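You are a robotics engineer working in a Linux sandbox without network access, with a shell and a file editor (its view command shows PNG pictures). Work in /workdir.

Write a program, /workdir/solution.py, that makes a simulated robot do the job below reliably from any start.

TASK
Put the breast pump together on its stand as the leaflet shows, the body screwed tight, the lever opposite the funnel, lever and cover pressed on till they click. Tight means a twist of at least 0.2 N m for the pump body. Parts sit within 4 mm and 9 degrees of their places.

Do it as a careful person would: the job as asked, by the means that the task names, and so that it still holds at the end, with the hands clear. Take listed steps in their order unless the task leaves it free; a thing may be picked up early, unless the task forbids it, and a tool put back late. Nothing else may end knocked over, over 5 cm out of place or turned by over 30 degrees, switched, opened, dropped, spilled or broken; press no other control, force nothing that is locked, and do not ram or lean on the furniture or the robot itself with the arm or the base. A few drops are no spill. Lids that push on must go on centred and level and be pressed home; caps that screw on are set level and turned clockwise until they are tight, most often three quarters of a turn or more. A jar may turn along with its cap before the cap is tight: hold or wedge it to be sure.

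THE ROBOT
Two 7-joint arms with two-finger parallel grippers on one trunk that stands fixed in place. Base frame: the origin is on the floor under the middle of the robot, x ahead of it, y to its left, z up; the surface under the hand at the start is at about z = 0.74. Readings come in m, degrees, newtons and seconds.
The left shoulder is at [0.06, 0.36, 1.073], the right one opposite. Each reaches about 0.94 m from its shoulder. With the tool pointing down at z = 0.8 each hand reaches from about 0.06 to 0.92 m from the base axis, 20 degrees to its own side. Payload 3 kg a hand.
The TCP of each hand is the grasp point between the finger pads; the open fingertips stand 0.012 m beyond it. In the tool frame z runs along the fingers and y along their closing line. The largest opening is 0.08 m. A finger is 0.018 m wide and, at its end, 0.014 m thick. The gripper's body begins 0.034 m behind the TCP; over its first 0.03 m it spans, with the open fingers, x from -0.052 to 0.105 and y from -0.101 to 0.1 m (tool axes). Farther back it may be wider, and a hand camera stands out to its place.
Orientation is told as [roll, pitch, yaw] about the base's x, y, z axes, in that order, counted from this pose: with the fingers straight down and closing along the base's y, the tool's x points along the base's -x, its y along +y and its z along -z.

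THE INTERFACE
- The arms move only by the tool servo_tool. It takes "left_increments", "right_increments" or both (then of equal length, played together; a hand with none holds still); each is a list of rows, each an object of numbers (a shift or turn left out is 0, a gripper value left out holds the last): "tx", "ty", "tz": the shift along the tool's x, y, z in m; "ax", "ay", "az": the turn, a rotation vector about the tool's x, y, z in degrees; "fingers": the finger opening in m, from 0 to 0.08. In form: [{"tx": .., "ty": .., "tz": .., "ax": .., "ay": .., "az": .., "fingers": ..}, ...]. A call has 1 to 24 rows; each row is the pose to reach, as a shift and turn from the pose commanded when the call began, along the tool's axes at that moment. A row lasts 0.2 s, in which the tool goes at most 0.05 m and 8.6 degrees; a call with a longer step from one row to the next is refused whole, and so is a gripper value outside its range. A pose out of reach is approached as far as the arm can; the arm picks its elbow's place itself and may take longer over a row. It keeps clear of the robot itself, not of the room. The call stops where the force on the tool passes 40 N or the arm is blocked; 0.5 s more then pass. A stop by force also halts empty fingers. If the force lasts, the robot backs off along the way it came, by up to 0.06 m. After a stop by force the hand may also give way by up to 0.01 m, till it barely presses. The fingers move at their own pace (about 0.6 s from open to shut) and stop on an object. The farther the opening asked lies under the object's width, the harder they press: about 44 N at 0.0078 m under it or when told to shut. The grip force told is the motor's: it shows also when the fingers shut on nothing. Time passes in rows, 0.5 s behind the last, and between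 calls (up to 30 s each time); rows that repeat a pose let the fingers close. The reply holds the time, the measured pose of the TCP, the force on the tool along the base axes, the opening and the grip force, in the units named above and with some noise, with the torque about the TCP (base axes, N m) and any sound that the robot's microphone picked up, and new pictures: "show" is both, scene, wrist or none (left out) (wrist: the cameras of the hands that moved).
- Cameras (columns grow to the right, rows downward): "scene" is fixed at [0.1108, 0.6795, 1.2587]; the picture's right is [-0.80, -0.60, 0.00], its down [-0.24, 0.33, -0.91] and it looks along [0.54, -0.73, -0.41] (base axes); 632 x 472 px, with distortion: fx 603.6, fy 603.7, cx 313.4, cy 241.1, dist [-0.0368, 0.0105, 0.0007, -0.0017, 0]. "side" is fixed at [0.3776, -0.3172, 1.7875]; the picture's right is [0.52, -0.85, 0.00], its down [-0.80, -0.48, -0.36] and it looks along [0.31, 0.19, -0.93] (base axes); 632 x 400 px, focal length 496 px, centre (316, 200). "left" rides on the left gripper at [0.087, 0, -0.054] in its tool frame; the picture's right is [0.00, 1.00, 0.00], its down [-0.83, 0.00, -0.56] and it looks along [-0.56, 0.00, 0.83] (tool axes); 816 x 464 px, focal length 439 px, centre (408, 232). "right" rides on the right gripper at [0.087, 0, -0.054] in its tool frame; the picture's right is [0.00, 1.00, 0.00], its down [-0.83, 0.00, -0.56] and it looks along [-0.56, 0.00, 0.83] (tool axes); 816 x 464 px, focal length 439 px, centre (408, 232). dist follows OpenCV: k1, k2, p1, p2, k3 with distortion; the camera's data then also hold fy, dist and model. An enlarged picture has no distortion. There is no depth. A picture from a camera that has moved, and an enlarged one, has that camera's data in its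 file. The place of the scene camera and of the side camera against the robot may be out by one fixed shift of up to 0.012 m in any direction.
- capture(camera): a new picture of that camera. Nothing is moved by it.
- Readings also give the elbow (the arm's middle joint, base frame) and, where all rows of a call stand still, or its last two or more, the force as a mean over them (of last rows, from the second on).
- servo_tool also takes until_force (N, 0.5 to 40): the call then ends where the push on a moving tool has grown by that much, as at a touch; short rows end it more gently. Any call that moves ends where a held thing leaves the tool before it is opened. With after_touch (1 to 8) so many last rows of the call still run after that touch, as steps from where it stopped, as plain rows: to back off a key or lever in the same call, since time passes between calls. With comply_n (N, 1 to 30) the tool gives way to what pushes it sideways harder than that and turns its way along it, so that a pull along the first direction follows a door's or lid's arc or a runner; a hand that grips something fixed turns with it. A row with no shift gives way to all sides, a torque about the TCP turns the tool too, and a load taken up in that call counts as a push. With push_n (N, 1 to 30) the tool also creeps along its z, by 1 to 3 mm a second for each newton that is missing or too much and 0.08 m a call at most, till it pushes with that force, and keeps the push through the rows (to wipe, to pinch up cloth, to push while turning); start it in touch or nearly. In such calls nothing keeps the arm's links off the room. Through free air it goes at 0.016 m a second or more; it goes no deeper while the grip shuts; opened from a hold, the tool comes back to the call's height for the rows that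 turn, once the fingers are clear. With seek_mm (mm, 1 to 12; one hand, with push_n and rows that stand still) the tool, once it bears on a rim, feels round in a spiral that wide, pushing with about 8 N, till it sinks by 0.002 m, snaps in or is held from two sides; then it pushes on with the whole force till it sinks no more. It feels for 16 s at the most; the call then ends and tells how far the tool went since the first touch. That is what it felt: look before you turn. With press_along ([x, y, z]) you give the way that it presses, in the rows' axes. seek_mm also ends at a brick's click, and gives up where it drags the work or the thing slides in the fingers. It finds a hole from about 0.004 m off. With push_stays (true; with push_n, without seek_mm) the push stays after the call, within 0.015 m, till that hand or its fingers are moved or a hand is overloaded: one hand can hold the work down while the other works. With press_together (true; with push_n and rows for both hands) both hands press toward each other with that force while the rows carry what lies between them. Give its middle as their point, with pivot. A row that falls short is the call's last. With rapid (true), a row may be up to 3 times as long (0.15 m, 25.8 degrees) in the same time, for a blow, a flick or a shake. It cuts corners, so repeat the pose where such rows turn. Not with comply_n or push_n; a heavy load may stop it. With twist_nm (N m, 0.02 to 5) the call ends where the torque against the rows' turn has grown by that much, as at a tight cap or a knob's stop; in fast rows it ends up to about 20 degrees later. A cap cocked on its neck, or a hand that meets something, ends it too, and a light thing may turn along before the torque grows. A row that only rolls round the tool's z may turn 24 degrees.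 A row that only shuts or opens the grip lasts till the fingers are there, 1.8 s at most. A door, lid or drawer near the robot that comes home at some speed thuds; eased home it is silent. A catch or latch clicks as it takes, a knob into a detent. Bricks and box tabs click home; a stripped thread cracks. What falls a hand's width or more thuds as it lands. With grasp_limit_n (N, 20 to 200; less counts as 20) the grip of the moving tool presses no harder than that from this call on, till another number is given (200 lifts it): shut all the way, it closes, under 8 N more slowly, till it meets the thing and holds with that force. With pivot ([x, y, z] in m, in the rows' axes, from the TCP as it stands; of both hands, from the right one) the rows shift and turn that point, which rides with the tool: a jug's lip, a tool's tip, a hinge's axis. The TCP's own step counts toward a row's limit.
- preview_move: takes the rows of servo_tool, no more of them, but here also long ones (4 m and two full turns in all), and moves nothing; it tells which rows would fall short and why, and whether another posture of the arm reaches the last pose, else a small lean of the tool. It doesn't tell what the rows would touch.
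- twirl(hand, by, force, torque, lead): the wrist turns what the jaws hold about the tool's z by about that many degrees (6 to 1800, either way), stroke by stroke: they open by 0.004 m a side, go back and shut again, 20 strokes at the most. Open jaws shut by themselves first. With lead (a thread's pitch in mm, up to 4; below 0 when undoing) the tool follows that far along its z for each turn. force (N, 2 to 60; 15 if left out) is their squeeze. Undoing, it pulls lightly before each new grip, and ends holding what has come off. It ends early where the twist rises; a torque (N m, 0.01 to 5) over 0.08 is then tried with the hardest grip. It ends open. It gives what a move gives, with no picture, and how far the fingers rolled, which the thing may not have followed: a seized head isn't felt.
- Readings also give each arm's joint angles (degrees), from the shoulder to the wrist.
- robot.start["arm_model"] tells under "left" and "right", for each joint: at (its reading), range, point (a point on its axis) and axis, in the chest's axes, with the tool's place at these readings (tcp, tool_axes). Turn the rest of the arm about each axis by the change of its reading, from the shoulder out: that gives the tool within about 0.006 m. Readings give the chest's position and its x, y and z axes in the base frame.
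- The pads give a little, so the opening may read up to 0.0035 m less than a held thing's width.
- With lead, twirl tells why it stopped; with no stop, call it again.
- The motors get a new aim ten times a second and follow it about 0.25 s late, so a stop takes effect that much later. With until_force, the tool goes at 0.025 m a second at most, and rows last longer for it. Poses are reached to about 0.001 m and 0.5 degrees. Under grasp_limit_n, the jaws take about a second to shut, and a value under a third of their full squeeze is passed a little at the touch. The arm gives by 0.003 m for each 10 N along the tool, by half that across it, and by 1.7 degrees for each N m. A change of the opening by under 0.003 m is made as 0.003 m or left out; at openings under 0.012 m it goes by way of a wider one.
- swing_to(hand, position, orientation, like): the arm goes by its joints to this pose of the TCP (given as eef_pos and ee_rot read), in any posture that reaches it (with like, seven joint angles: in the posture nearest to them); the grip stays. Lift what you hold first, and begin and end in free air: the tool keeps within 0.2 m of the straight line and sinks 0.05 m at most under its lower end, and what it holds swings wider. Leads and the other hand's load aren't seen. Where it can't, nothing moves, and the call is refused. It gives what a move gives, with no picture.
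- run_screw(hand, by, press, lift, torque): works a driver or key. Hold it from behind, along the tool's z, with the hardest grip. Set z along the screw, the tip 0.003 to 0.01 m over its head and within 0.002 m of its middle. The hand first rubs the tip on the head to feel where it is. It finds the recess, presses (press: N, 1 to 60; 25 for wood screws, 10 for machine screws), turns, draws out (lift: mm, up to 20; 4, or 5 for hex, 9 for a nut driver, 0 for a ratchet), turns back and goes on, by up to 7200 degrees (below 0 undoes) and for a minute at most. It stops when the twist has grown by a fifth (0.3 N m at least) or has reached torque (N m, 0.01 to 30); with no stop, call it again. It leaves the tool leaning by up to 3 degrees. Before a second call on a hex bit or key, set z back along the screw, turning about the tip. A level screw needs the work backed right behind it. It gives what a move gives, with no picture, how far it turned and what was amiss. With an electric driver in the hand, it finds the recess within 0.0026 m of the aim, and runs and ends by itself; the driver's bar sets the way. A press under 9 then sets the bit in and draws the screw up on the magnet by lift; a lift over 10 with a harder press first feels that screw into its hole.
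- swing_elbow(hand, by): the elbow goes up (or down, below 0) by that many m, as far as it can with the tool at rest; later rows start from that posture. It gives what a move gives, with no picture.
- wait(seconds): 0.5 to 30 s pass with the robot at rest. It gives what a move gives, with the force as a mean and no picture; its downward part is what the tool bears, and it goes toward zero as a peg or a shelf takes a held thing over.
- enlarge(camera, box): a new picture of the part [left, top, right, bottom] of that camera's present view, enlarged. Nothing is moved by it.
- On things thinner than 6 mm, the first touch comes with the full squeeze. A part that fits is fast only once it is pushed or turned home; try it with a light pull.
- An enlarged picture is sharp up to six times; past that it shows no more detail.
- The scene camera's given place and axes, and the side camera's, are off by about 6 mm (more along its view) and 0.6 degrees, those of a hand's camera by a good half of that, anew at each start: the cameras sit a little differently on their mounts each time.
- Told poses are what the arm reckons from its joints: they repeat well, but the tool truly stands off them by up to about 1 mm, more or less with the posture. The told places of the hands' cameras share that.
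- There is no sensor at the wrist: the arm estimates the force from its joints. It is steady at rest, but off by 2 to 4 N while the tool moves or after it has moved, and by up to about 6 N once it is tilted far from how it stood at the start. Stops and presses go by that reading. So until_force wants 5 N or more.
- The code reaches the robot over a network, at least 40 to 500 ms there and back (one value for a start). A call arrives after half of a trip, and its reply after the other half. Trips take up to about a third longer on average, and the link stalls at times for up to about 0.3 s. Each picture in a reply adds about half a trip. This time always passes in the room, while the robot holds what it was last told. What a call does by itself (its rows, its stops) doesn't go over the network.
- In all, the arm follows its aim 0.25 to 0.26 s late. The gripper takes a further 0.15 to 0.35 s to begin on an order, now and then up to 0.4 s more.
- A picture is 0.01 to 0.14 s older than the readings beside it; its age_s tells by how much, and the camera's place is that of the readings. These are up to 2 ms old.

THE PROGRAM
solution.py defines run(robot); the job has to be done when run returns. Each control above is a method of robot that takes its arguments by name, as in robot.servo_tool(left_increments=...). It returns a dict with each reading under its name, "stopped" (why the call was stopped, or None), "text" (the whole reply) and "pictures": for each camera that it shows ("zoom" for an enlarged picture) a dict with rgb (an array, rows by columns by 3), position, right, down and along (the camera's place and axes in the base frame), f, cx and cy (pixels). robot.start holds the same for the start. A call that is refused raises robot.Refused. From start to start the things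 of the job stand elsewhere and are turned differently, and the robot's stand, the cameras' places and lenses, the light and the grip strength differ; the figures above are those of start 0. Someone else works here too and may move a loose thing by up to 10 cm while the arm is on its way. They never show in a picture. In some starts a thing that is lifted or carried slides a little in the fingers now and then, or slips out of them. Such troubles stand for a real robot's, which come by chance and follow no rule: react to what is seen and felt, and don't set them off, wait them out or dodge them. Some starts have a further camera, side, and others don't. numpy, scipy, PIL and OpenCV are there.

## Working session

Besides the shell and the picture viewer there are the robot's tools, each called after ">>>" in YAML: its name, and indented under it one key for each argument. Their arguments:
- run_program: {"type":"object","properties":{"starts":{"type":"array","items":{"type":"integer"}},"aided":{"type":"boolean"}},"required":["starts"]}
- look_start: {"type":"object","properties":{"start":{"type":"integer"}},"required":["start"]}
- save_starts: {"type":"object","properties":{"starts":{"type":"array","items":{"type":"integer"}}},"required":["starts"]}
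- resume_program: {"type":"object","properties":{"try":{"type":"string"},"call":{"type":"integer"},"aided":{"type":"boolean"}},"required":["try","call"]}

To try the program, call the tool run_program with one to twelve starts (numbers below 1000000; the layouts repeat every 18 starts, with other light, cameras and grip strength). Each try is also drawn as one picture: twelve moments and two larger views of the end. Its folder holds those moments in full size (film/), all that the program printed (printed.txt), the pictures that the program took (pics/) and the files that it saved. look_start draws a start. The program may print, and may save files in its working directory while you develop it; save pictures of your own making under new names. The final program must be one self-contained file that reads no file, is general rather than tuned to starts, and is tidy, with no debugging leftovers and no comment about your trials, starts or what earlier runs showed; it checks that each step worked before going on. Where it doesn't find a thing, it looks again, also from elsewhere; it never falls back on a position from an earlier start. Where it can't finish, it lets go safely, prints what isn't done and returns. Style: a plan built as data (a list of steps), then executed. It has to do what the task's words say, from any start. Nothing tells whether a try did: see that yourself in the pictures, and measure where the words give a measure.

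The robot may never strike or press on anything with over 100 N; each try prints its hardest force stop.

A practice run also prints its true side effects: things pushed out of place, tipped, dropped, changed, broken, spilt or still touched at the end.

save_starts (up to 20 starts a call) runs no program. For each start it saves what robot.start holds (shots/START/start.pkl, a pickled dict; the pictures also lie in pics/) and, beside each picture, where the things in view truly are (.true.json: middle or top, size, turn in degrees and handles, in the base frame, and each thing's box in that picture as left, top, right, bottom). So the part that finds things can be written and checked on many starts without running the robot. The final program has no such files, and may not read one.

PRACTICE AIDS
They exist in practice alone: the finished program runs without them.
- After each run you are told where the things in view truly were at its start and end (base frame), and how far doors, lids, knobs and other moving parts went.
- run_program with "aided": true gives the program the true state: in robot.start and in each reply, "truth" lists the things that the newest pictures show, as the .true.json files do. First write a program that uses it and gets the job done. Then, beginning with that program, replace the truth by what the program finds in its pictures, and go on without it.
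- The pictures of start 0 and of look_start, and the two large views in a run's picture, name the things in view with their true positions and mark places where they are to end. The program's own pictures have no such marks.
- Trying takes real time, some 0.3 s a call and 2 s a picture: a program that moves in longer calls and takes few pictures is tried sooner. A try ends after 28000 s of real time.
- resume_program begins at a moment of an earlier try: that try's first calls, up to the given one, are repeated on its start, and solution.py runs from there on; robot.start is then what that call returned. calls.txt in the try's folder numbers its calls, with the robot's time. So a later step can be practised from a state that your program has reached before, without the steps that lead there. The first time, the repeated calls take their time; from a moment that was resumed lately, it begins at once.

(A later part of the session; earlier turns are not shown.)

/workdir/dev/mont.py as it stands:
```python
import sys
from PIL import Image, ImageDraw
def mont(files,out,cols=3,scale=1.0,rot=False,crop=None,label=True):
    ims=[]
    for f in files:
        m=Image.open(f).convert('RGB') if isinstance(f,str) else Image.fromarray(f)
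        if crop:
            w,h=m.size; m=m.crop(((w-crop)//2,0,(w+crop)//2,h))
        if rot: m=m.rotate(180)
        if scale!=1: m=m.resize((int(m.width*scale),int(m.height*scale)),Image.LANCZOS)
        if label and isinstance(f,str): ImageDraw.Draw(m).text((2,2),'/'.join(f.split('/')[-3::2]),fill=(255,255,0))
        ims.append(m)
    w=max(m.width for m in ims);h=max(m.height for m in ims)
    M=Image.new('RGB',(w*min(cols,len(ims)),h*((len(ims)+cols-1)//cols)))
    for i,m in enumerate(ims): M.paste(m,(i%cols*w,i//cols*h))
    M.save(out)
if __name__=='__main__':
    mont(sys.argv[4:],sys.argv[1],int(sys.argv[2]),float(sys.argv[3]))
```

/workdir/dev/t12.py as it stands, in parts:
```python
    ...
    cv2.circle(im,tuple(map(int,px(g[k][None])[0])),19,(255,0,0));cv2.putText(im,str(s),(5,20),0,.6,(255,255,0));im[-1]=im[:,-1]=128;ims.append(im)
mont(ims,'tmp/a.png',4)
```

>>> run_program:
  starts: [0,2,6]

```text
start 0: the program ran to its end; ended at 207 s after 147 calls; force stops 1, the hardest at 40 N; side effects: none; picture: runs/010_start0/film.png
truly, at the start (base frame, m): pump stand middle [0.569, -0.15, 0.763], turned 167.0 degrees; collecting bottle middle [0.724, 0.051, 0.787], turned 54.0 degrees; pump valve middle [0.85, -0.231, 0.752], turned 178.0 degrees; pump diaphragm middle [0.608, -0.032, 0.752], turned 180.0 degrees; pump stem middle [0.672, -0.267, 0.763], turned -177.0 degrees; pump funnel middle [0.781, 0.315, 0.769], turned -69.0 degrees; funnel cushion middle [0.728, 0.203, 0.762], turned 60.0 degrees; pump body middle [0.748, -0.177, 0.76], turned -119.0 degrees; pump lever middle [0.849, -0.37, 0.761], turned -96.0 degrees; funnel cover middle [0.508, 0.128, 0.752], turned -120.0 degrees; funnel block middle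 [0.61, 0.175, 0.751], turned -90.0 degrees; lever post middle [0.69, -0.37, 0.787], turned -90.0 degrees; leaflet middle [0.962, 0.033, 0.873], turned -90.0 degrees
truly, at the end (base frame, m): pump stand middle [0.44, -0.039, 0.763], turned 137.0 degrees; collecting bottle middle [0.44, -0.04, 0.799], turned 53.0 degrees; pump valve middle [0.441, -0.039, 0.846], turned -59.0 degrees; pump diaphragm middle [0.608, -0.032, 0.752], turned 180.0 degrees; pump stem middle [0.672, -0.267, 0.763], turned -177.0 degrees; pump funnel middle [0.781, 0.315, 0.769], turned -69.0 degrees; funnel cushion middle [0.728, 0.203, 0.762], turned 60.0 degrees; pump body middle [0.428, -0.053, 0.879], turned 45.0 degrees; pump lever middle [0.849, -0.37, 0.761], turned -96.0 degrees; funnel cover middle [0.508, 0.128, 0.752], turned -120.0 degrees; funnel block middle [0.61, 0.175, 0.751], turned -90.0 degrees; lever post middle [0.69, -0.37, 0.787], turned -90.0 degrees

start 2: the program ran to its end; ended at 87 s after 66 calls; force stops 0; side effects: pump bottle on the floor; pump valve is still touched; picture: runs/010_start2/film.png
truly, at the start (base frame, m): pump stand middle [0.492, 0.101, 0.763], turned 111.0 degrees; collecting bottle middle [0.644, 0.15, 0.787], turned 149.0 degrees; pump valve middle [0.728, 0.253, 0.752], turned -12.0 degrees; pump diaphragm middle [0.499, -0.082, 0.752], turned 104.0 degrees; pump stem middle [0.584, -0.123, 0.763], turned -49.0 degrees; pump funnel middle [0.42, 0.238, 0.769], turned 3.0 degrees; funnel cushion middle [0.709, 0.364, 0.762], turned 21.0 degrees; pump body middle [0.504, 0.385, 0.76], turned -93.0 degrees; pump lever middle [0.729, -0.025, 0.761], turned 77.0 degrees; funnel cover middle [0.774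, 0.116, 0.752], turned 98.0 degrees; lever post middle [0.69, -0.22, 0.787], turned -90.0 degrees; funnel block middle [0.61, 0.325, 0.751], turned -90.0 degrees; leaflet middle [0.929, 0.176, 0.873], turned -92.0 degrees
truly, at the end (base frame, m): pump stand middle [0.492, 0.101, 0.763], turned 111.0 degrees; collecting bottle middle [1.071, 0.453, 0.027], turned -2.0 degrees; pump valve middle [0.493, 0.104, 0.904], turned -57.0 degrees; pump diaphragm middle [0.499, -0.082, 0.752], turned 104.0 degrees; pump stem middle [0.584, -0.123, 0.763], turned -49.0 degrees; pump funnel middle [0.42, 0.238, 0.769], turned 3.0 degrees; funnel cushion middle [0.709, 0.364, 0.762], turned 21.0 degrees; pump body middle [0.504, 0.385, 0.76], turned -93.0 degrees; pump lever middle [0.729, -0.025, 0.761], turned 77.0 degrees; funnel cover middle [0.774, 0.116, 0.752], turned 98.0 degrees; funnel block middle [0.61, 0.325, 0.751], turned -90.0 degrees; lever post middle [0.69, -0.22, 0.787], turned -90.0 degrees; leaflet middle [0.929, 0.176, 0.873], turned -92.0 degrees
PERIMENT or _run)(r)
         ~~~~~~~~~~~~~~~~~~~~^^^
  File "solution.py", line 1470, in run
    getattr(job, action)(name, **options)
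    ~~~~~~~~~~~~~~~~~~~~^^^^^^^^^^^^^^^^^
  File "solution.py", line 1426, in insert
    self.measure(hand, watched, goal(depth)[:3, 3])
    ~~~~~~~~~~~~^^^^^^^^^^^^^^^^^^^^^^^^^^^^^^^^^^^
  File "solution.py", line 1407, in measure
    raise Setback("the pump or the held part isn't where it was")
<run_path>.Setback: the pump or the held part isn't where it was

start 6: the program ran to its end; ended at 157 s after 122 calls; force stops 0; side effects: none; picture: runs/010_start6/film.png
truly, at the start (base frame, m): pump stand middle [0.729, 0.176, 0.763], turned 59.0 degrees; collecting bottle middle [0.546, 0.054, 0.787], turned -53.0 degrees; pump valve middle [0.552, 0.175, 0.752], turned 171.0 degrees; pump diaphragm middle [0.666, 0.055, 0.752], turned 10.0 degrees; pump stem middle [0.771, 0.004, 0.763], turned -156.0 degrees; pump funnel middle [0.653, 0.539, 0.769], turned 141.0 degrees; funnel cushion middle [0.547, 0.243, 0.762], turned -174.0 degrees; pump body middle [0.709, 0.32, 0.78], turned -76.0 degrees; pump lever middle [0.723, -0.178, 0.76], turned 54.0 degrees; funnel cover middle [0.711, 0.433, 0.752], turned -4.0 degrees; lever post middle [0.67, -0.232, 0.787], turned -63.0 degrees; funnel block middle [0.61, 0.375, 0.751], turned -90.0 degrees
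truly, at the end (base frame, m): pump stand middle [0.501, -0.119, 0.763], turned 14.0 degrees; collecting bottle middle [0.502, -0.119, 0.799], turned -68.0 degrees; pump valve middle [0.502, -0.119, 0.846], turned 155.0 degrees; pump diaphragm middle [0.666, 0.055, 0.752], turned 10.0 degrees; pump stem middle [0.771, 0.004, 0.763], turned -156.0 degrees; pump funnel middle [0.653, 0.539, 0.769], turned 141.0 degrees; funnel cushion middle [0.547, 0.243, 0.762], turned -174.0 degrees; pump body middle [0.511, -0.103, 0.879], turned -121.0 degrees; pump lever middle [0.723, -0.178, 0.76], turned 54.0 degrees; funnel cover middle [0.711, 0.433, 0.752], turned -4.0 degrees; lever post middle [0.67, -0.232, 0.787], turned -63.0 degrees
```

```bash
cd /workdir; cut -c1-330 runs/010_start0/log.txt | tail -n +5; echo; cut -c1-330 runs/010_start2/log.txt | tail -n +5 | head -24
```

```text
#24 27s spot [0.44 -0.04 0.74] [0.57 -0.15 0.76]
#24 27s fetch stand left 0.507 False 0.064 [-0 0 38.5] [0 -0 -1] (0.241 0.343)
#28 48s inspect 0.702 [569.5 -150.5 764.5] v028.jpg
#31 54s grip 63.9 64 [-0.43 0.48 -0.05]
#34 56s in hand 0.719 [0.74 0.01 0.46] [-0.7 -0.54 -0] v034.jpg
#37 61s push 8.5 -2.32 [-2.8 2.8 8.5]
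#38 62s push 4.23 -2.52 [-1.6 -0.2 4.2]
#43 66s inspect 0.706 [440.4 -39.9 764.4] v043.jpg
#43 66s fetch bottle left 0.34 False 0.037 [0 0 92] [-0 -0 -1] (0.193 0.278)
#46 70s inspect 0.758 [724 50.6 787] v046.jpg
#49 74s grip 33 37 [-0.13 0.07 -0.44]
#52 77s in hand 0.513 [-0.4 -7.7 -8] [-2.4 0.5 -0] v052.jpg
#53 80s watch right 0.414 [0.54 -0.22 1.01] [-0 -20.7 120.1]
#57 84s measure [0.39 0.88 0.73 0.77] pump [-0.06 0.33 -0.17] 0.202 own [-0.5 -0.9 -3.8] v057.jpg
#57 84s line up [-0.4 -3.5 -11.2] [-1.18 0.24 -0]
#60 85s measure [0.38 0.88 0.71 0.74] pump [-0.12 -0.25 0.21] 0.189 own [-0.3 -1 -3.7] v060.jpg
#60 85s line up [-0.46 0.35 0.49] [0.11 0.14 -0]
#61 88s in [0.2 -0.15 0.31] [-1.2 1.1 -0.4]
#61 88s push -0.405 -0.298 [-1.2 1.1 -0.4]
#62 90s push -0.323 1.1 [-1.2 0.64 -0.32]
#63 91s push -0.95 2.3 [-0.55 -0.1 -0.95]
#64 92s push -0.221 4.1 [-0.88 0.05 -0.22]
#65 93s push 0.886 4.6 [-0.6 -2.2 0.9]
#66 94s push -1.25 5.9 [-1.7 -2.8 -1.3]
#67 96s push 0.919 7.4 [-1.4 -0.2 0.92]
#68 97s push -0.106 8.4 [-1.34 1.43 -0.1]
#69 98s push -0.443 9.5 [-0.73 0.66 -0.44]
#70 99s push 1.97 9.6 [-1.1 0.5 2]
#71 100s push 4.05 9.6 [-0.9 -0.7 4]
#71 100s pushed False [0.4 0.1 -9.6]
#71 100s push 4.05 -2.38 [-0.9 -0.7 4]
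#72 102s push 4.1 -2.38 [-0.9 -0.7 4.1]
#73 103s push 2.35 -2.38 [-1.3 0.2 2.4]
#73 103s eased [0.3 0.2 -9.6]
#78 106s seated bottle [0.54 0.75 0.74 0.84] [0 1.9 -8.5] 1.54 v078.jpg
#78 106s fetch valve right 2.08 False 0.016 [-2.1 -0.6 28.2] [0.25 0.07 -0.97] (0.225 0.334)
#81 110s inspect 0.864 [850.6 -230.1 751.7] v081.jpg
#84 115s grip 14.6 16 [-0.07 0.08 -0.47]
#87 117s in hand 0.831 [0.18 0.33 0.87] [-0.04 -0.07 0.01] v087.jpg
#89 126s posture [-1.6 8 37.5 135.9 16.9 40.9 -112.1] [32.3 6.5 3.8 135.5 23.4 42.3 -116.9] ([-0 -0 0] [0.01 -0.05 -0.25])
#90 128s watch left 1.79 [0.51 0.21 0.95] [-0 -40.7 -104.9]
#94 133s measure [0.74 0.76 0.48 0.7] pump [-0.93 -0.52 -0.92] 0.428 own [-0.02 -0.23 -1.47] v094.jpg
#94 133s line up [1.2 -0.9 -10.8] [-0.36 0.36 -0]
#97 135s measure [0.77 0.77 0.49 0.63] pump [0.46 -0.26 -0.25] 0.241 own [0.31 -0.38 -0.53] v097.jpg
#97 135s line up [-0.02 -0.44 0.04] [-0.23 0.52 -0]
#98 137s TEXT servo_tool stopped in row 6 (right hand): the force on the tool passed its limit at 40 N (the readings are from after the stop); the commanded pose is now the measured one | stopped in row 6 (right hand): the force on the tool passed its limit at 40 N (the readings are from after the stop); the commanded pose is no
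#98 137s in [1.6 0.6 5.8] [-2.1 -1.3 4.7]
#98 137s push 4.69 0 [-2.1 -1.3 4.7]
#98 137s pushed False [1.6 0.6 5.8]
#98 137s push 4.69 0 [-2.1 -1.3 4.7]
#99 138s push 1.31 -0.399 [-1.8 -0.9 1.3]
#99 138s eased [1.2 0 6.2]
#104 142s seated valve [0.77 0.86 0.52 0.54] [0.4 -1 8] 0.561 v104.jpg
#104 142s fetch body right 5.03 True 0.0468 [-0.9 -3.4 8.5] [0.26 0.97 0] (0.156 0.218)
#107 148s inspect 0.792 [747.5 -177 759.5] v107.jpg
#110 153s grip 45.6 46.8 [-0.22 0.44 0.96]
#113 155s in hand 0.617 [-1.1 0.12 0.55] [0.69 0.62 -1.03] v113.jpg
#113 155s hand over 0.724 0.156 [-0.71 -0.71 -0]
#113 155s meeting 8.12 [0.5 0.16 0.89] [44.9 29 5.1 112.4 3.9 19.3 -15.4] [-7.5 27.4 5.8 116.3 50.9 89.5 0.4]
#118 167s in hand 0.686 [0.26 -0.16 0.07] [-0.17 0.22 0.28] v118.jpg
#121 172s grip 49.3 50 [0.18 0.38 -0.41]
#125 175s in hand 0.767 [0.25 0.04 -0.38] [-0.04 -0.25 0.45] v125.jpg
#129 187s watch right 1.04 [0.5 -0.23 1.08] [-0 -20.7 105.1]
#130 191s posture [75.6 -31.3 -61 134.6 -7.4 60.8 -83.2] [9.3 -14 -0.7 133.8 22.7 64.5 -107.1] ([-0 0 -0] [0.11 -0.13 -0.06])
#134 195s measure [0.69 0.92 0.61 0.46 0.51 0.52] pump [0.63 -0.44 0.28] 0.369 own [-0.16 0.16 0.19] v134.jpg
#134 195s line up [-0.4 0.3 -10.9] [0.46 0.22 0]
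#137 196s measure [0.69 0.9 0.58 0.34 0.53 0.51] pump [-0.31 0.38 -0.38] 0.698 own [0.04 -0.28 -0.12] v137.jpg
#137 196s line up [0.08 -0.26 -0.25] [0.23 -0.23 0]
#138 199s TEXT servo_tool stopped in row 8 (left hand): the force on the tool changed by as much as was asked; the commanded pose now lies on the row's line, as far along as the tool got | stopped in row 8 (left hand): the force on the tool changed by as much as was asked; the commanded pose now lies on the row's line, as far al
#138 199s in [0.1 -0.8 8.7] [-0.1 -1.7 0.4]
#138 199s push 0.382 0 [-0.1 -1.7 0.4]
#139 200s push 1.83 -0.00826 [1.5 0.7 1.8]
#140 201s push 3.8 -0.00731 [1.2 0.7 3.8]
#140 201s pushed False [0.1 -0.7 8.7]
#140 201s push 3.8 -1.74 [1.2 0.7 3.8]
#140 201s eased [0.1 -0.7 8.7]
#147 206s seated body [0.67 1 0 0 0.66 0.28] [-0 -0.5 7.7] 0.984 v147.jpg
#147 206s END real 202 cpu 24.3

#24 26s spot [0.49 0.1 0.74] [0.49 0.1 0.76]
#24 26s fetch bottle left 0.306 False 0.037 [-0 0 92] [0 -0 -1] (0.233 0.129)
#27 44s inspect 0.738 [644.7 150.5 787] v027.jpg
#30 49s grip 33.8 37 [0.2 0.12 -0.21]
#33 52s in hand 0.564 [1.3 -6.7 -2.7] [-1.45 -0.13 0.01] v033.jpg
#34 54s watch right 0.364 [0.59 -0.07 1.01] [-0 -20.7 119.9]
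#38 58s measure [0.4 0.92 0.72 0.75] pump [0.11 0.23 1.06] 0.171 own [0.25 1.07 1.06] v038.jpg
#38 58s line up [-0.1 1.2 -8.9] [0.19 -0.36 0]
#41 60s measure [0.44 0.91 0.7 0.72] pump [-0.33 0.27 0.02] 0.232 own [0.12 0.51 0.39] v041.jpg
#41 60s line up [-0.55 0.3 -0.38] [-0.1 0.25 -0]
#42 62s TEXT servo_tool stopped in row 8 (left hand): the force on the tool changed by as much as was asked; the commanded pose now lies on the row's line, as far along as the tool got | stopped in row 8 (left hand): the force on the tool changed by as much as was asked; the commanded pose now lies on the row's line, as far alon
#42 62s in [-0.2 -0.6 27.3] [-0.7 1 1.4]
#42 62s push 1.4 0 [-0.7 1 1.4]
#43 63s push 1.92 -0.0967 [-1.5 -0 1.9]
#44 64s push 1.94 -0.0967 [-1.4 -0.1 1.9]
#45 66s push 4.25 0.00206 [-1.9 0.2 4.2]
#45 66s pushed False [-0.4 0.1 27.3]
#45 66s push 4.25 -2.02 [-1.9 0.2 4.2]
#46 67s push 4.21 -2.02 [-1.7 0.1 4.2]
#47 68s push 1.56 -2.12 [-1.2 -0.6 1.6]
#47 68s eased [-0.3 0.4 27.4]
#52 71s seated bottle [0.22 0.95 0.73 0.84] [-0.3 0.5 26.2] 1.05 v052.jpg
#52 71s fetch valve left 0.42 False 0.016 [-0 0 27] [0 -0 -1] (0.236 0.163)
#53 74s TEXT servo_tool None | heard: thud, thud
```

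```bash
cd /workdir; cat > dev/see.py <<'E'
import sys,os,cv2,numpy as np,glob
from mont import mont
ims=[]
for a in sys.argv[1:]:
    t,ns=a.split(':')
    for n in ns.split(','):
        f=f'runs/{t}/v{int(n):03d}.jpg' if n.isdigit() else sorted(glob.glob(f'runs/{t}/{n}'))[-1]
        im=cv2.imread(f)[...,::-1]
        for k in range(0,im.shape[1],816):
            m=np.ascontiguousarray(im[:,k:k+816]);cv2.putText(m,f'{t} {n}',(5,22),0,.7,(255,255,0),2);ims.append(m)
mont(ims,'tmp/a.png',3 if len(ims)>4 else 2,.62 if len(ims)>4 else .8)
E
rm tmp/a.png; python3 dev/see.py 010_start0:52,57,118,137 010_start2:33 010_start0:113
```

```text
(no output)
```

View /workdir/tmp/a.png

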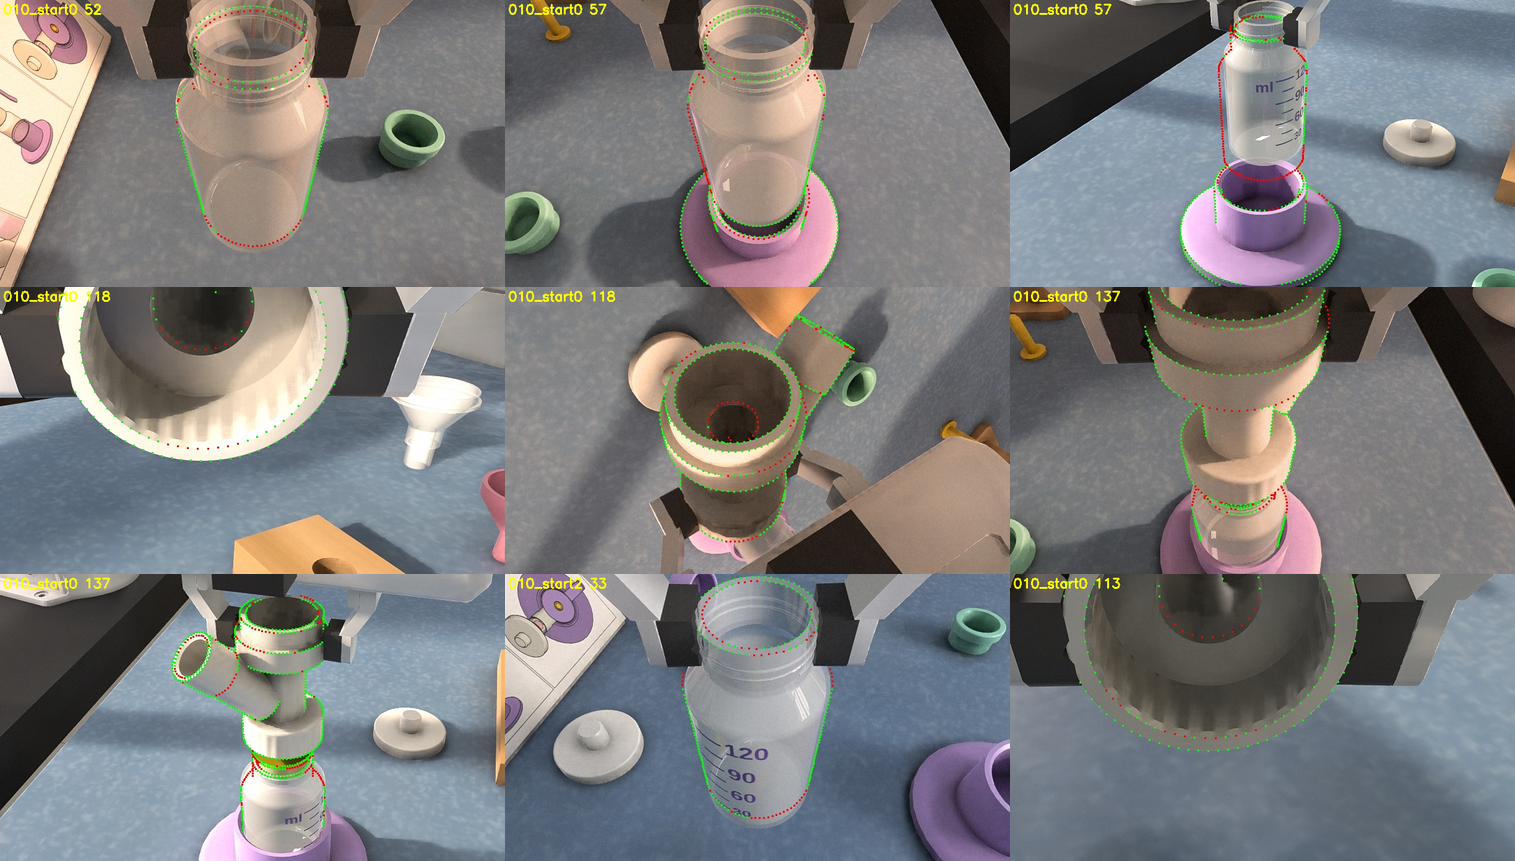

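```bash
cd /workdir && wc -l src/*.py dev/*.py && cat src/a_geometry.py src/b_shapes.py
```

```text
   322 src/a_geometry.py
    58 src/b_shapes.py
   177 src/c_fit.py
   130 src/d_find.py
   182 src/e_arm.py
   112 src/f_hand.py
   210 src/g_scene.py
   140 src/h_fetch.py
   126 src/i_job.py
    13 src/z_plan.py
    42 dev/base0.py
    12 dev/build.py
    66 dev/collect.py
    10 dev/ed.py
    18 dev/mont.py
    37 dev/rect.py
    11 dev/see.py
    15 dev/t1.py
    17 dev/t10.py
    12 dev/t11.py
    14 dev/t12.py
     8 dev/t2.py
    33 dev/t3.py
     8 dev/t4.py
    24 dev/t5.py
    34 dev/t6.py
    27 dev/t7.py
    24 dev/t8.py
    13 dev/t9.py
    63 dev/tail.py
    51 dev/util.py
    11 dev/v1.py
     8 dev/v2.py
     8 dev/v3.py
     5 dev/v4.py
  2041 total
"""Puts the breast pump together on its stand.

The parts are known by their shapes. Both hand cameras survey the table, and the outlines of the
shapes are fitted to the pictures. Grasps, hand-overs and arm postures are chosen by testing
candidates for reach and clearance. PLAN, at the end of the file, lists the leaflet's steps.
Lengths are in metres, except in the tables of shapes, where they are in millimetres.
"""
import itertools
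from dataclasses import dataclass, field
from functools import cache, cached_property

import cv2
import numpy as np
from scipy import ndimage
from scipy.spatial import ConvexHull, cKDTree
from scipy.spatial.transform import Rotation

MM = 1e-3
DEG = np.pi / 180
TABLE = 0.74
X, Y, Z = np.eye(3)
HANDS = ("left", "right")
OTHER = {"left": "right", "right": "left"}


# ------------------------------------------------------------------ frames

def norm(v):
    return np.linalg.norm(v, axis=-1)


def unit(v):
    return v / np.maximum(norm(v), 1e-12)[..., None]


def frame(position=(0, 0, 0), rotation=np.eye(3)):
    pose = np.eye(4)
    pose[:3, :3], pose[:3, 3] = rotation, position
    return pose


def turn(axis, degrees, about=(0, 0, 0)):
    rotation = Rotation.from_rotvec(np.asarray(axis, float) * degrees * DEG).as_matrix()
    return frame(about - rotation @ about, rotation)


def twist(six, about=(0, 0, 0)):
    """A shift and a rotation vector (radians) about a point, as a frame."""
    return frame(six[:3]) @ turn(six[3:], 1 / DEG, about)


def inv(pose):
    return np.linalg.inv(pose)


def carry(pose, points):
    """Points moved by one pose, or by each of a stack of poses."""
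    return points @ np.swapaxes(pose[..., :3, :3], -1, -2) + pose[..., None, :3, 3]


def spot(pose, point):
    return pose[..., :3, :3] @ point + pose[..., :3, 3]


def angle(a, b):
    return np.degrees(np.arccos(np.clip((unit(a) * unit(b)).sum(-1), -1, 1)))


def turn_onto(a, b, about=(0, 0, 0)):
    """The least turn that takes direction a to direction b."""
    axis = np.cross(a, b)
    if norm(axis) < 1e-9:
        axis = np.cross(a, X if abs(a[0]) < 0.9 else Y)
    return turn(unit(axis), angle(a, b), about)


def difference(start, end):
    """Shift and rotation vector (degrees) from one pose to another, in the first one's axes."""
    step = inv(start) @ end
    return step[:3, 3], Rotation.from_matrix(step[:3, :3]).as_rotvec(degrees=True)


def bearing(direction):
    return np.degrees(np.arctan2(direction[..., 1], direction[..., 0]))


def wrap(degrees):
    return (degrees + 180) % 360 - 180


def fractions(length, step):
    count = max(1, int(round(length / step)))
    return (np.arange(count) + 0.5) / count


# ------------------------------------------------------------------ solids

class Lathe:
    """A profile of (radius, height) pairs, counter-clockwise, swept round the z axis."""

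    def __init__(self, profile, place=np.eye(4), rings=True):
        self.profile = np.array(profile, float) * MM
        self.place, self.back, self.rings = place, inv(place), rings
        self.side = np.roll(self.profile, -1, 0) - self.profile
        self.normal = unit(self.side[:, ::-1] * [1, -1])

    def distance(self, points):
        local = carry(self.back, points)
        r = np.hypot(local[..., 0], local[..., 1])[..., None] - self.profile[:, 0] + 1e-9
        z = local[..., 2, None] - self.profile[:, 1]
        dr, dz = self.side.T
        along = np.clip((r * dr + z * dz) / (dr * dr + dz * dz), 0, 1)
        crossed = ((z >= 0) != (z >= dz)) & ((r * dz - z * dr) * dz < 0)
        return np.hypot(r - along * dr, z - along * dz).min(-1) * (1 - 2 * (crossed.sum(-1) % 2))

    def surface(self, step):
        rings = []
        for start, side in zip(self.profile, self.side):
            for share in np.arange(0, 1, 1 / np.ceil(norm(side) / step)):
                r, z = start + share * side
                if r > 0:
                    a = 2 * np.pi * fractions(max(2 * np.pi * r, 8 * step), step)
                    rings.append(np.c_[r * np.cos(a), r * np.sin(a), np.full(len(a), z)])
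        return carry(self.place, np.vstack(rings))

    def chunks(self):
        """Sets of points whose convex hulls make up the solid."""
        a = 2 * np.pi * fractions(20, 1)
        rings = [carry(self.place, np.c_[r * np.cos(a), r * np.sin(a), np.full(len(a), z)]) for r, z in self.profile]
        return [np.vstack([rings[k - 1], rings[k]]) for k in range(len(rings)) if self.side[k - 1, 1] > 0]

    def outline(self, eye, step, clear):
        """Points on the edges that face the eye, their tangents and their outward directions."""
        eye = spot(self.back, eye)
        found = [np.zeros((0, 9))]
        for k, (r, z) in enumerate(self.profile):
            before, after = self.normal[k - 1], self.normal[k]
            if r > 0 and self.rings:
                a = 2 * np.pi * fractions(2 * np.pi * r, step)
                out = np.c_[np.cos(a), np.sin(a), 0 * a]
                faces = [n[0] * (out @ eye - r) + n[1] * (eye[2] - z) > 0 for n in (before, after)]
                convex = before[0] * after[1] - before[1] * after[0] > 0
                sharp = before @ after < 0.6
                seen = convex & ((faces[0] != faces[1]) | (sharp & (faces[0] | clear)))
                lift = unit(before + after)
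                found.append(np.c_[r * out + z * Z, np.cross(Z, out), lift[0] * out + lift[1] * Z][seen])
            if after[0] > 0.2:
                cosine = (r - after[1] * (eye[2] - z) / after[0]) / max(np.hypot(*eye[:2]), 1e-9)
                line = (r, z) + fractions(norm(self.side[k]), step)[:, None] * self.side[k]
                for sign in (-1, 1) if abs(cosine) < 0.98 else ():
                    a = np.arctan2(eye[1], eye[0]) + sign * np.arccos(cosine)
                    plane = np.array([[np.cos(a), np.sin(a), 0], Z])
                    found.append(np.c_[line @ plane, np.tile(np.r_[self.side[k] @ plane, after @ plane], (len(line), 1))])
        found = np.vstack(found)
        axes = self.place[:3, :3].T
        return np.c_[carry(self.place, found[:, :3]), unit(found[:, 3:6] @ axes), unit(found[:, 6:] @ axes)]

    def hides(self, points, eye):
        p = carry(self.back, points)
        d = spot(self.back, eye) - p
        nr, nz = self.normal.T
        rest, slope = (self.normal * self.profile).sum(1) - nz * p[:, 2:], nz * d[:, 2:]
        dd, pd, pp = ((u[:, :2] * v[:, :2]).sum(1)[:, None] for u, v in ((d, d), (p, d), (p, p)))
        a, b, c = nr ** 2 * dd - slope ** 2 + 1e-30, nr ** 2 * pd + rest * slope, nr ** 2 * pp - rest ** 2
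        root = np.sqrt(np.maximum(b * b - a * c, 0))
        hidden = np.zeros(len(p), bool)
        for t in (np.clip((-b - root) / a, 0, 1), np.clip((-b + root) / a, 0, 1)):
            r = np.sqrt(np.maximum(pp + t * (2 * pd + t * dd), 0)) - self.profile[:, 0]
            z = p[:, 2:] + t * d[:, 2:] - self.profile[:, 1]
            along = (r * self.side[:, 0] + z * self.side[:, 1]) / (self.side ** 2).sum(1)
            hidden |= ((t > 0) & (np.abs(r * nr + z * nz) < 1e-5) & (along >= 0) & (along <= 1)).any(1)
        return hidden


class Hull:
    """The convex hull of some corners."""

    def __init__(self, corners):
        self.corners = np.array(corners, float) * MM
        hull = ConvexHull(self.corners)
        self.triangles = self.corners[hull.simplices]
        self.planes = np.unique(hull.equations.round(7), axis=0)
        self.edges = []
        for i, neighbours in enumerate(hull.neighbors):
            for k, j in enumerate(neighbours):
                normals = hull.equations[[i, j], :3]
                if i < j and normals[0] @ normals[1] < 0.999:
                    self.edges.append((self.corners[np.delete(hull.simplices[i], k)], normals))

    def distance(self, points):
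        return (points @ self.planes[:, :3].T + self.planes[:, 3]).max(-1)

    def surface(self, step):
        points = []
        for a, b, c in self.triangles:
            count = int(max(norm(a - b), norm(b - c), norm(c - a)) / step) + 1
            i, j = np.triu_indices(count + 1)
            points.append(a + np.outer(i / count, b - a) + np.outer(1 - j / count, c - a))
        points = np.vstack([self.corners] + points)
        return points[np.unique((points / step).round(), axis=0, return_index=True)[1]]

    def chunks(self):
        return [self.corners]

    def outline(self, eye, step, clear):
        found = [np.zeros((0, 9))]
        for (a, b), normals in self.edges:
            if clear or (normals @ (eye - a) > 0).any():
                line = a + np.outer(fractions(norm(b - a), step), b - a)
                found.append(np.c_[line, np.tile(np.r_[unit(b - a), unit(normals.sum(0))], (len(line), 1))])
        return np.vstack(found)

    def hides(self, points, eye):
        start = points @ self.planes[:, :3].T + self.planes[:, 3]
        change = self.planes[:, :3] @ eye + self.planes[:, 3] - start
        t = -start / np.where(change == 0, 1e-12, change)
        return np.where(change < 0, t, 0).max(1, initial=0) < np.where(change >= 0, t, 1).min(1, initial=1)


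def box(x, y, z):
    return list(itertools.product(x, y, z))


def band(line, thickness, width):
    """An oval rod along a line of (x, z) points."""
    line = np.array([(x, 0, z) for x, z in line], float)
    oval = np.diag([1, width / thickness, 1, 1])
    return [Lathe([(0, 0), (thickness / 2, 0), (thickness / 2, norm(b - a)), (0, norm(b - a))],
                  frame(a * MM) @ turn_onto(Z, b - a) @ oval, rings=False) for a, b in zip(line, line[1:])]


@dataclass(eq=False)
class Shape:
    pieces: list
    colour: str = ""
    round: bool = True
    clear: bool = False
    step: float = 2 * MM

    def distance(self, points):
        return np.min([piece.distance(points) for piece in self.pieces], axis=0)

    def hides(self, points, eye):
        ray, offset = unit(eye - points), self.centre - points
        closest = np.maximum((offset * ray).sum(1), 0)[:, None] * ray
        near = np.flatnonzero(norm(offset - closest) < self.radius)
        hidden = np.zeros(len(points), bool)
        for piece in self.pieces if len(near) else ():
            hidden[near] |= piece.hides(points[near], eye)
        return hidden

    def outline(self, eye, spacing=1):
        found = np.vstack([piece.outline(eye, self.step * spacing, self.clear) for piece in self.pieces])
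        if not self.clear:
            found = found[~self.hides(found[:, :3] + 0.3 * MM * found[:, 6:], eye)]
        return found[:, :3], found[:, 3:6]

    @cached_property
    def points(self):
        return np.vstack([piece.surface(2 * self.step) for piece in self.pieces])

    @cached_property
    def grid(self):
        cell = self.step * 0.7
        low, high = self.points.min(0) - 20 * cell, self.points.max(0) + 20 * cell
        nodes = np.stack(np.meshgrid(*(np.arange(a, b, cell) for a, b in zip(low, high)), indexing="ij"), axis=-1)
        return low, cell, np.array([self.distance(layer) for layer in nodes], np.float32)

    def field(self, points):
        """The distance, read from a table; it levels off far from the shape."""
        low, cell, distances = self.grid
        return ndimage.map_coordinates(distances, ((points - low) / cell).T, order=1, cval=19 * cell)

    @cached_property
    def chunks(self):
        return [chunk for piece in self.pieces for chunk in piece.chunks()]

    @cached_property
    def centre(self):
        return (self.points.min(0) + self.points.max(0)) / 2

    @cached_property
    def radius(self):
        return norm(self.points - self.centre).max() + MM

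    @cached_property
    def rests(self):
        """Poses in which the shape can lie on a plane through the origin, the upright one first."""
        points = np.vstack([piece.surface(self.step / 2) for piece in self.pieces])
        corners = points[ConvexHull(points).vertices] - points.mean(0)
        downs = np.array([spot(turn(Z, 360 * share) @ turn(Y, slope), -Z) for slope in range(0, 181, 3)
                          for share in fractions(0 if self.round else 120 * np.sin(slope * DEG), 1)])
        heights = (downs @ corners.T).max(1)
        rests = []
        for k, near in enumerate(cKDTree(downs).query_ball_point(downs, 0.13 if self.round else 0.4)):
            if near[np.argmin(heights[near])] == k:
                pose = turn_onto(downs[k], -Z)
                rests.append(frame(-np.r_[spot(pose, self.centre)[:2], carry(pose, points)[:, 2].min()]) @ pose)
        return rests


@dataclass(eq=False)
class Thing:
    shape: Shape
    pose: np.ndarray

    @property
    def centre(self):
        return spot(self.pose, self.shape.centre)

    @property
    def points(self):
        return carry(self.pose, self.shape.points)

    def distance(self, points):
        return self.shape.distance(carry(inv(self.pose), points))

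    def hides(self, points, eye):
        back = inv(self.pose)
        return self.shape.hides(carry(back, points), spot(back, eye))


# ------------------------------------------------------------------ the parts

PORT = frame(np.array([52, 0, 69.2]) * MM) @ turn(Y, 45)
HANDLE = [(-23.2, 15.9), (-37, 15.1), (-48.8, 7), (-57, -9.6), (-61, -33.6), (-60.5, -55), (-63.7, -72)]

SHAPES = {
    "leaflet": Shape([Hull(box((-96, -92), (-210, 210), (3,)) + box((64, 68), (-210, 210), (265,))),
                      Hull(box((-94, 96), (-210, 210), (0, 2)))], "white", round=False, step=6 * MM),
    "block": Shape([Hull(box((-28, 28), (-90, 90), (0, 22)))], "wood", round=False, step=3 * MM),
    "post": Shape([Hull(box((-34, 34), (-38, 38), (0, 8))), Lathe([(0, 8), (21, 8), (21, 92), (19.5, 94), (0, 94)])],
                  "wood", round=False, step=2.5 * MM),
    "stand": Shape([Lathe([(0, 0), (57.8, 0), (57.9, 6.5), (32, 10), (32, 44.6), (30.8, 46), (29.5, 46), (27.1, 42.5),
                           (27.1, 12), (0, 12)])], "purple", step=3 * MM),
    "bottle": Shape([Lathe([(0, 0), (23.5, 0), (26.5, 3.3), (26.5, 68.5), (25.2, 71.5), (18.5, 80), (18.5, 94), (16, 94),
                            (16, 80), (0, 80)])], "white"),
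    "valve": Shape([Lathe([(0, 0), (13.7, 0), (15.2, 2), (15.2, 12), (18, 12), (18, 14), (8, 14), (8, 23.5), (5.9, 24),
                           (5.9, 3), (0, 3)])], "yellow", step=1.5 * MM),
    "body": Shape([Lathe([(20, 0), (23.4, 0), (23.4, 16.7), (22, 18), (13, 18), (13, 58), (25, 58), (25, 70), (22, 70),
                          (22, 80), (18.9, 80), (18.9, 62), (9, 62), (9, 16), (20, 16)]),
                   Lathe([(0, -56.5), (12.5, -56.5), (12.5, -20), (13.4, -20), (13.4, 0), (11.7, 0), (10.1, -2.5),
                          (10.1, -20), (0, -20)], PORT)], "white", round=False),
    "diaphragm": Shape([Lathe([(0, 0), (16.3, 0), (18.2, 2.5), (18.2, 16), (21.5, 16), (21.5, 23), (20.5, 24),
                               (16.4, 24), (14, 19.7), (14, 3), (0, 3)])], "green"),
    "stem": Shape([Lathe([(0, 0), (13.3, 0), (13.3, 3), (6, 3), (6, 41.2), (3.7, 45.7), (0, 45.7)])],
                  "yellow", step=1.5 * MM),
    "lever": Shape([Lathe([(23.4, 0), (25.5, 0), (25.5, 21.3), (24, 22.8), (6.8, 22.8), (6.8, 19), (22.3, 19), (22.3, 2)])]
                   + band(HANDLE, 8.2, 16), "purple", round=False),
    "funnel": Shape([Lathe([(7.4, 0), (8.5, 0), (9.8, 2), (9.8, 18), (12.5, 18), (12.5, 29), (27.9, 51), (29.9, 51),
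                            (29.9, 53), (27.9, 53), (27.9, 59), (26, 59), (26, 53), (7.4, 29)])], "white", clear=True),
    "cushion": Shape([Lathe([(4.5, 0), (5.9, 0), (6.8, 1.6), (6.8, 14), (24.4, 37.4), (24.4, 44), (22, 44), (22, 40),
                             (4.5, 17)])], "pink"),
    "cover": Shape([Lathe([(28.5, 0), (31, 0), (31, 9), (30, 10), (9, 10), (9, 22), (7.5, 24), (0, 24), (0, 7),
                           (28.5, 7)])], "white"),
}
FIXTURES = ("leaflet", "block", "post")
PERCHES = {"lever": [frame((21 * MM, 0, 75 * MM))]}

# The gripper in the tool's axes. A finger is drawn with its pad at y = 0.
PAD = Shape([Hull(box((-8.4, 8.4), (0, 9.5), (-5.2, 9.7)) + box((-6.1, 6.1), (0, 9.5), (12,)))], step=0.7 * MM)
FINGER = Shape([Hull(box((-9, 9), (0, 14.5), (-5.5, 10)) + box((-7, 7), (0, 14.5), (12,))),
                Hull(box((-9, 9), (8.5, 16), (-5.5,)) + box((-10.5, 10.5), (12, 26), (-21, -36)))])
PALM = Shape([Hull(box((-18, 18), (-101, 101), (-34,)) + box((-27, 27), (-104, 104), (-80, -102))),
              Hull(box((-53, -27), (-22, 22), (-84, -44))),
              Hull(box((72,), (-14, 14), (-62,)) + box((94,), (-14, 14), (-46,)) + box((108,), (-14, 14), (-67,))
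                   + box((87,), (-14, 14), (-83,))),
              Hull(box((82,), (-7, 7), (-76, -64)) + box((25,), (-7, 7), (-102, -90))),
              Lathe([(0, -150), (46, -150), (46, -100), (33, -92), (0, -92)]),
              Hull(box((-25, 25), (-90, 90), (-135, -102)))], step=4 * MM)


def fingers(tool, width, shape=FINGER):
    return [Thing(shape, tool @ turn(Z, side) @ frame(Y * width / 2)) for side in (0, 180)]


def gripper(tool, width):
    return fingers(tool, width) + [Thing(PALM, tool)]
```

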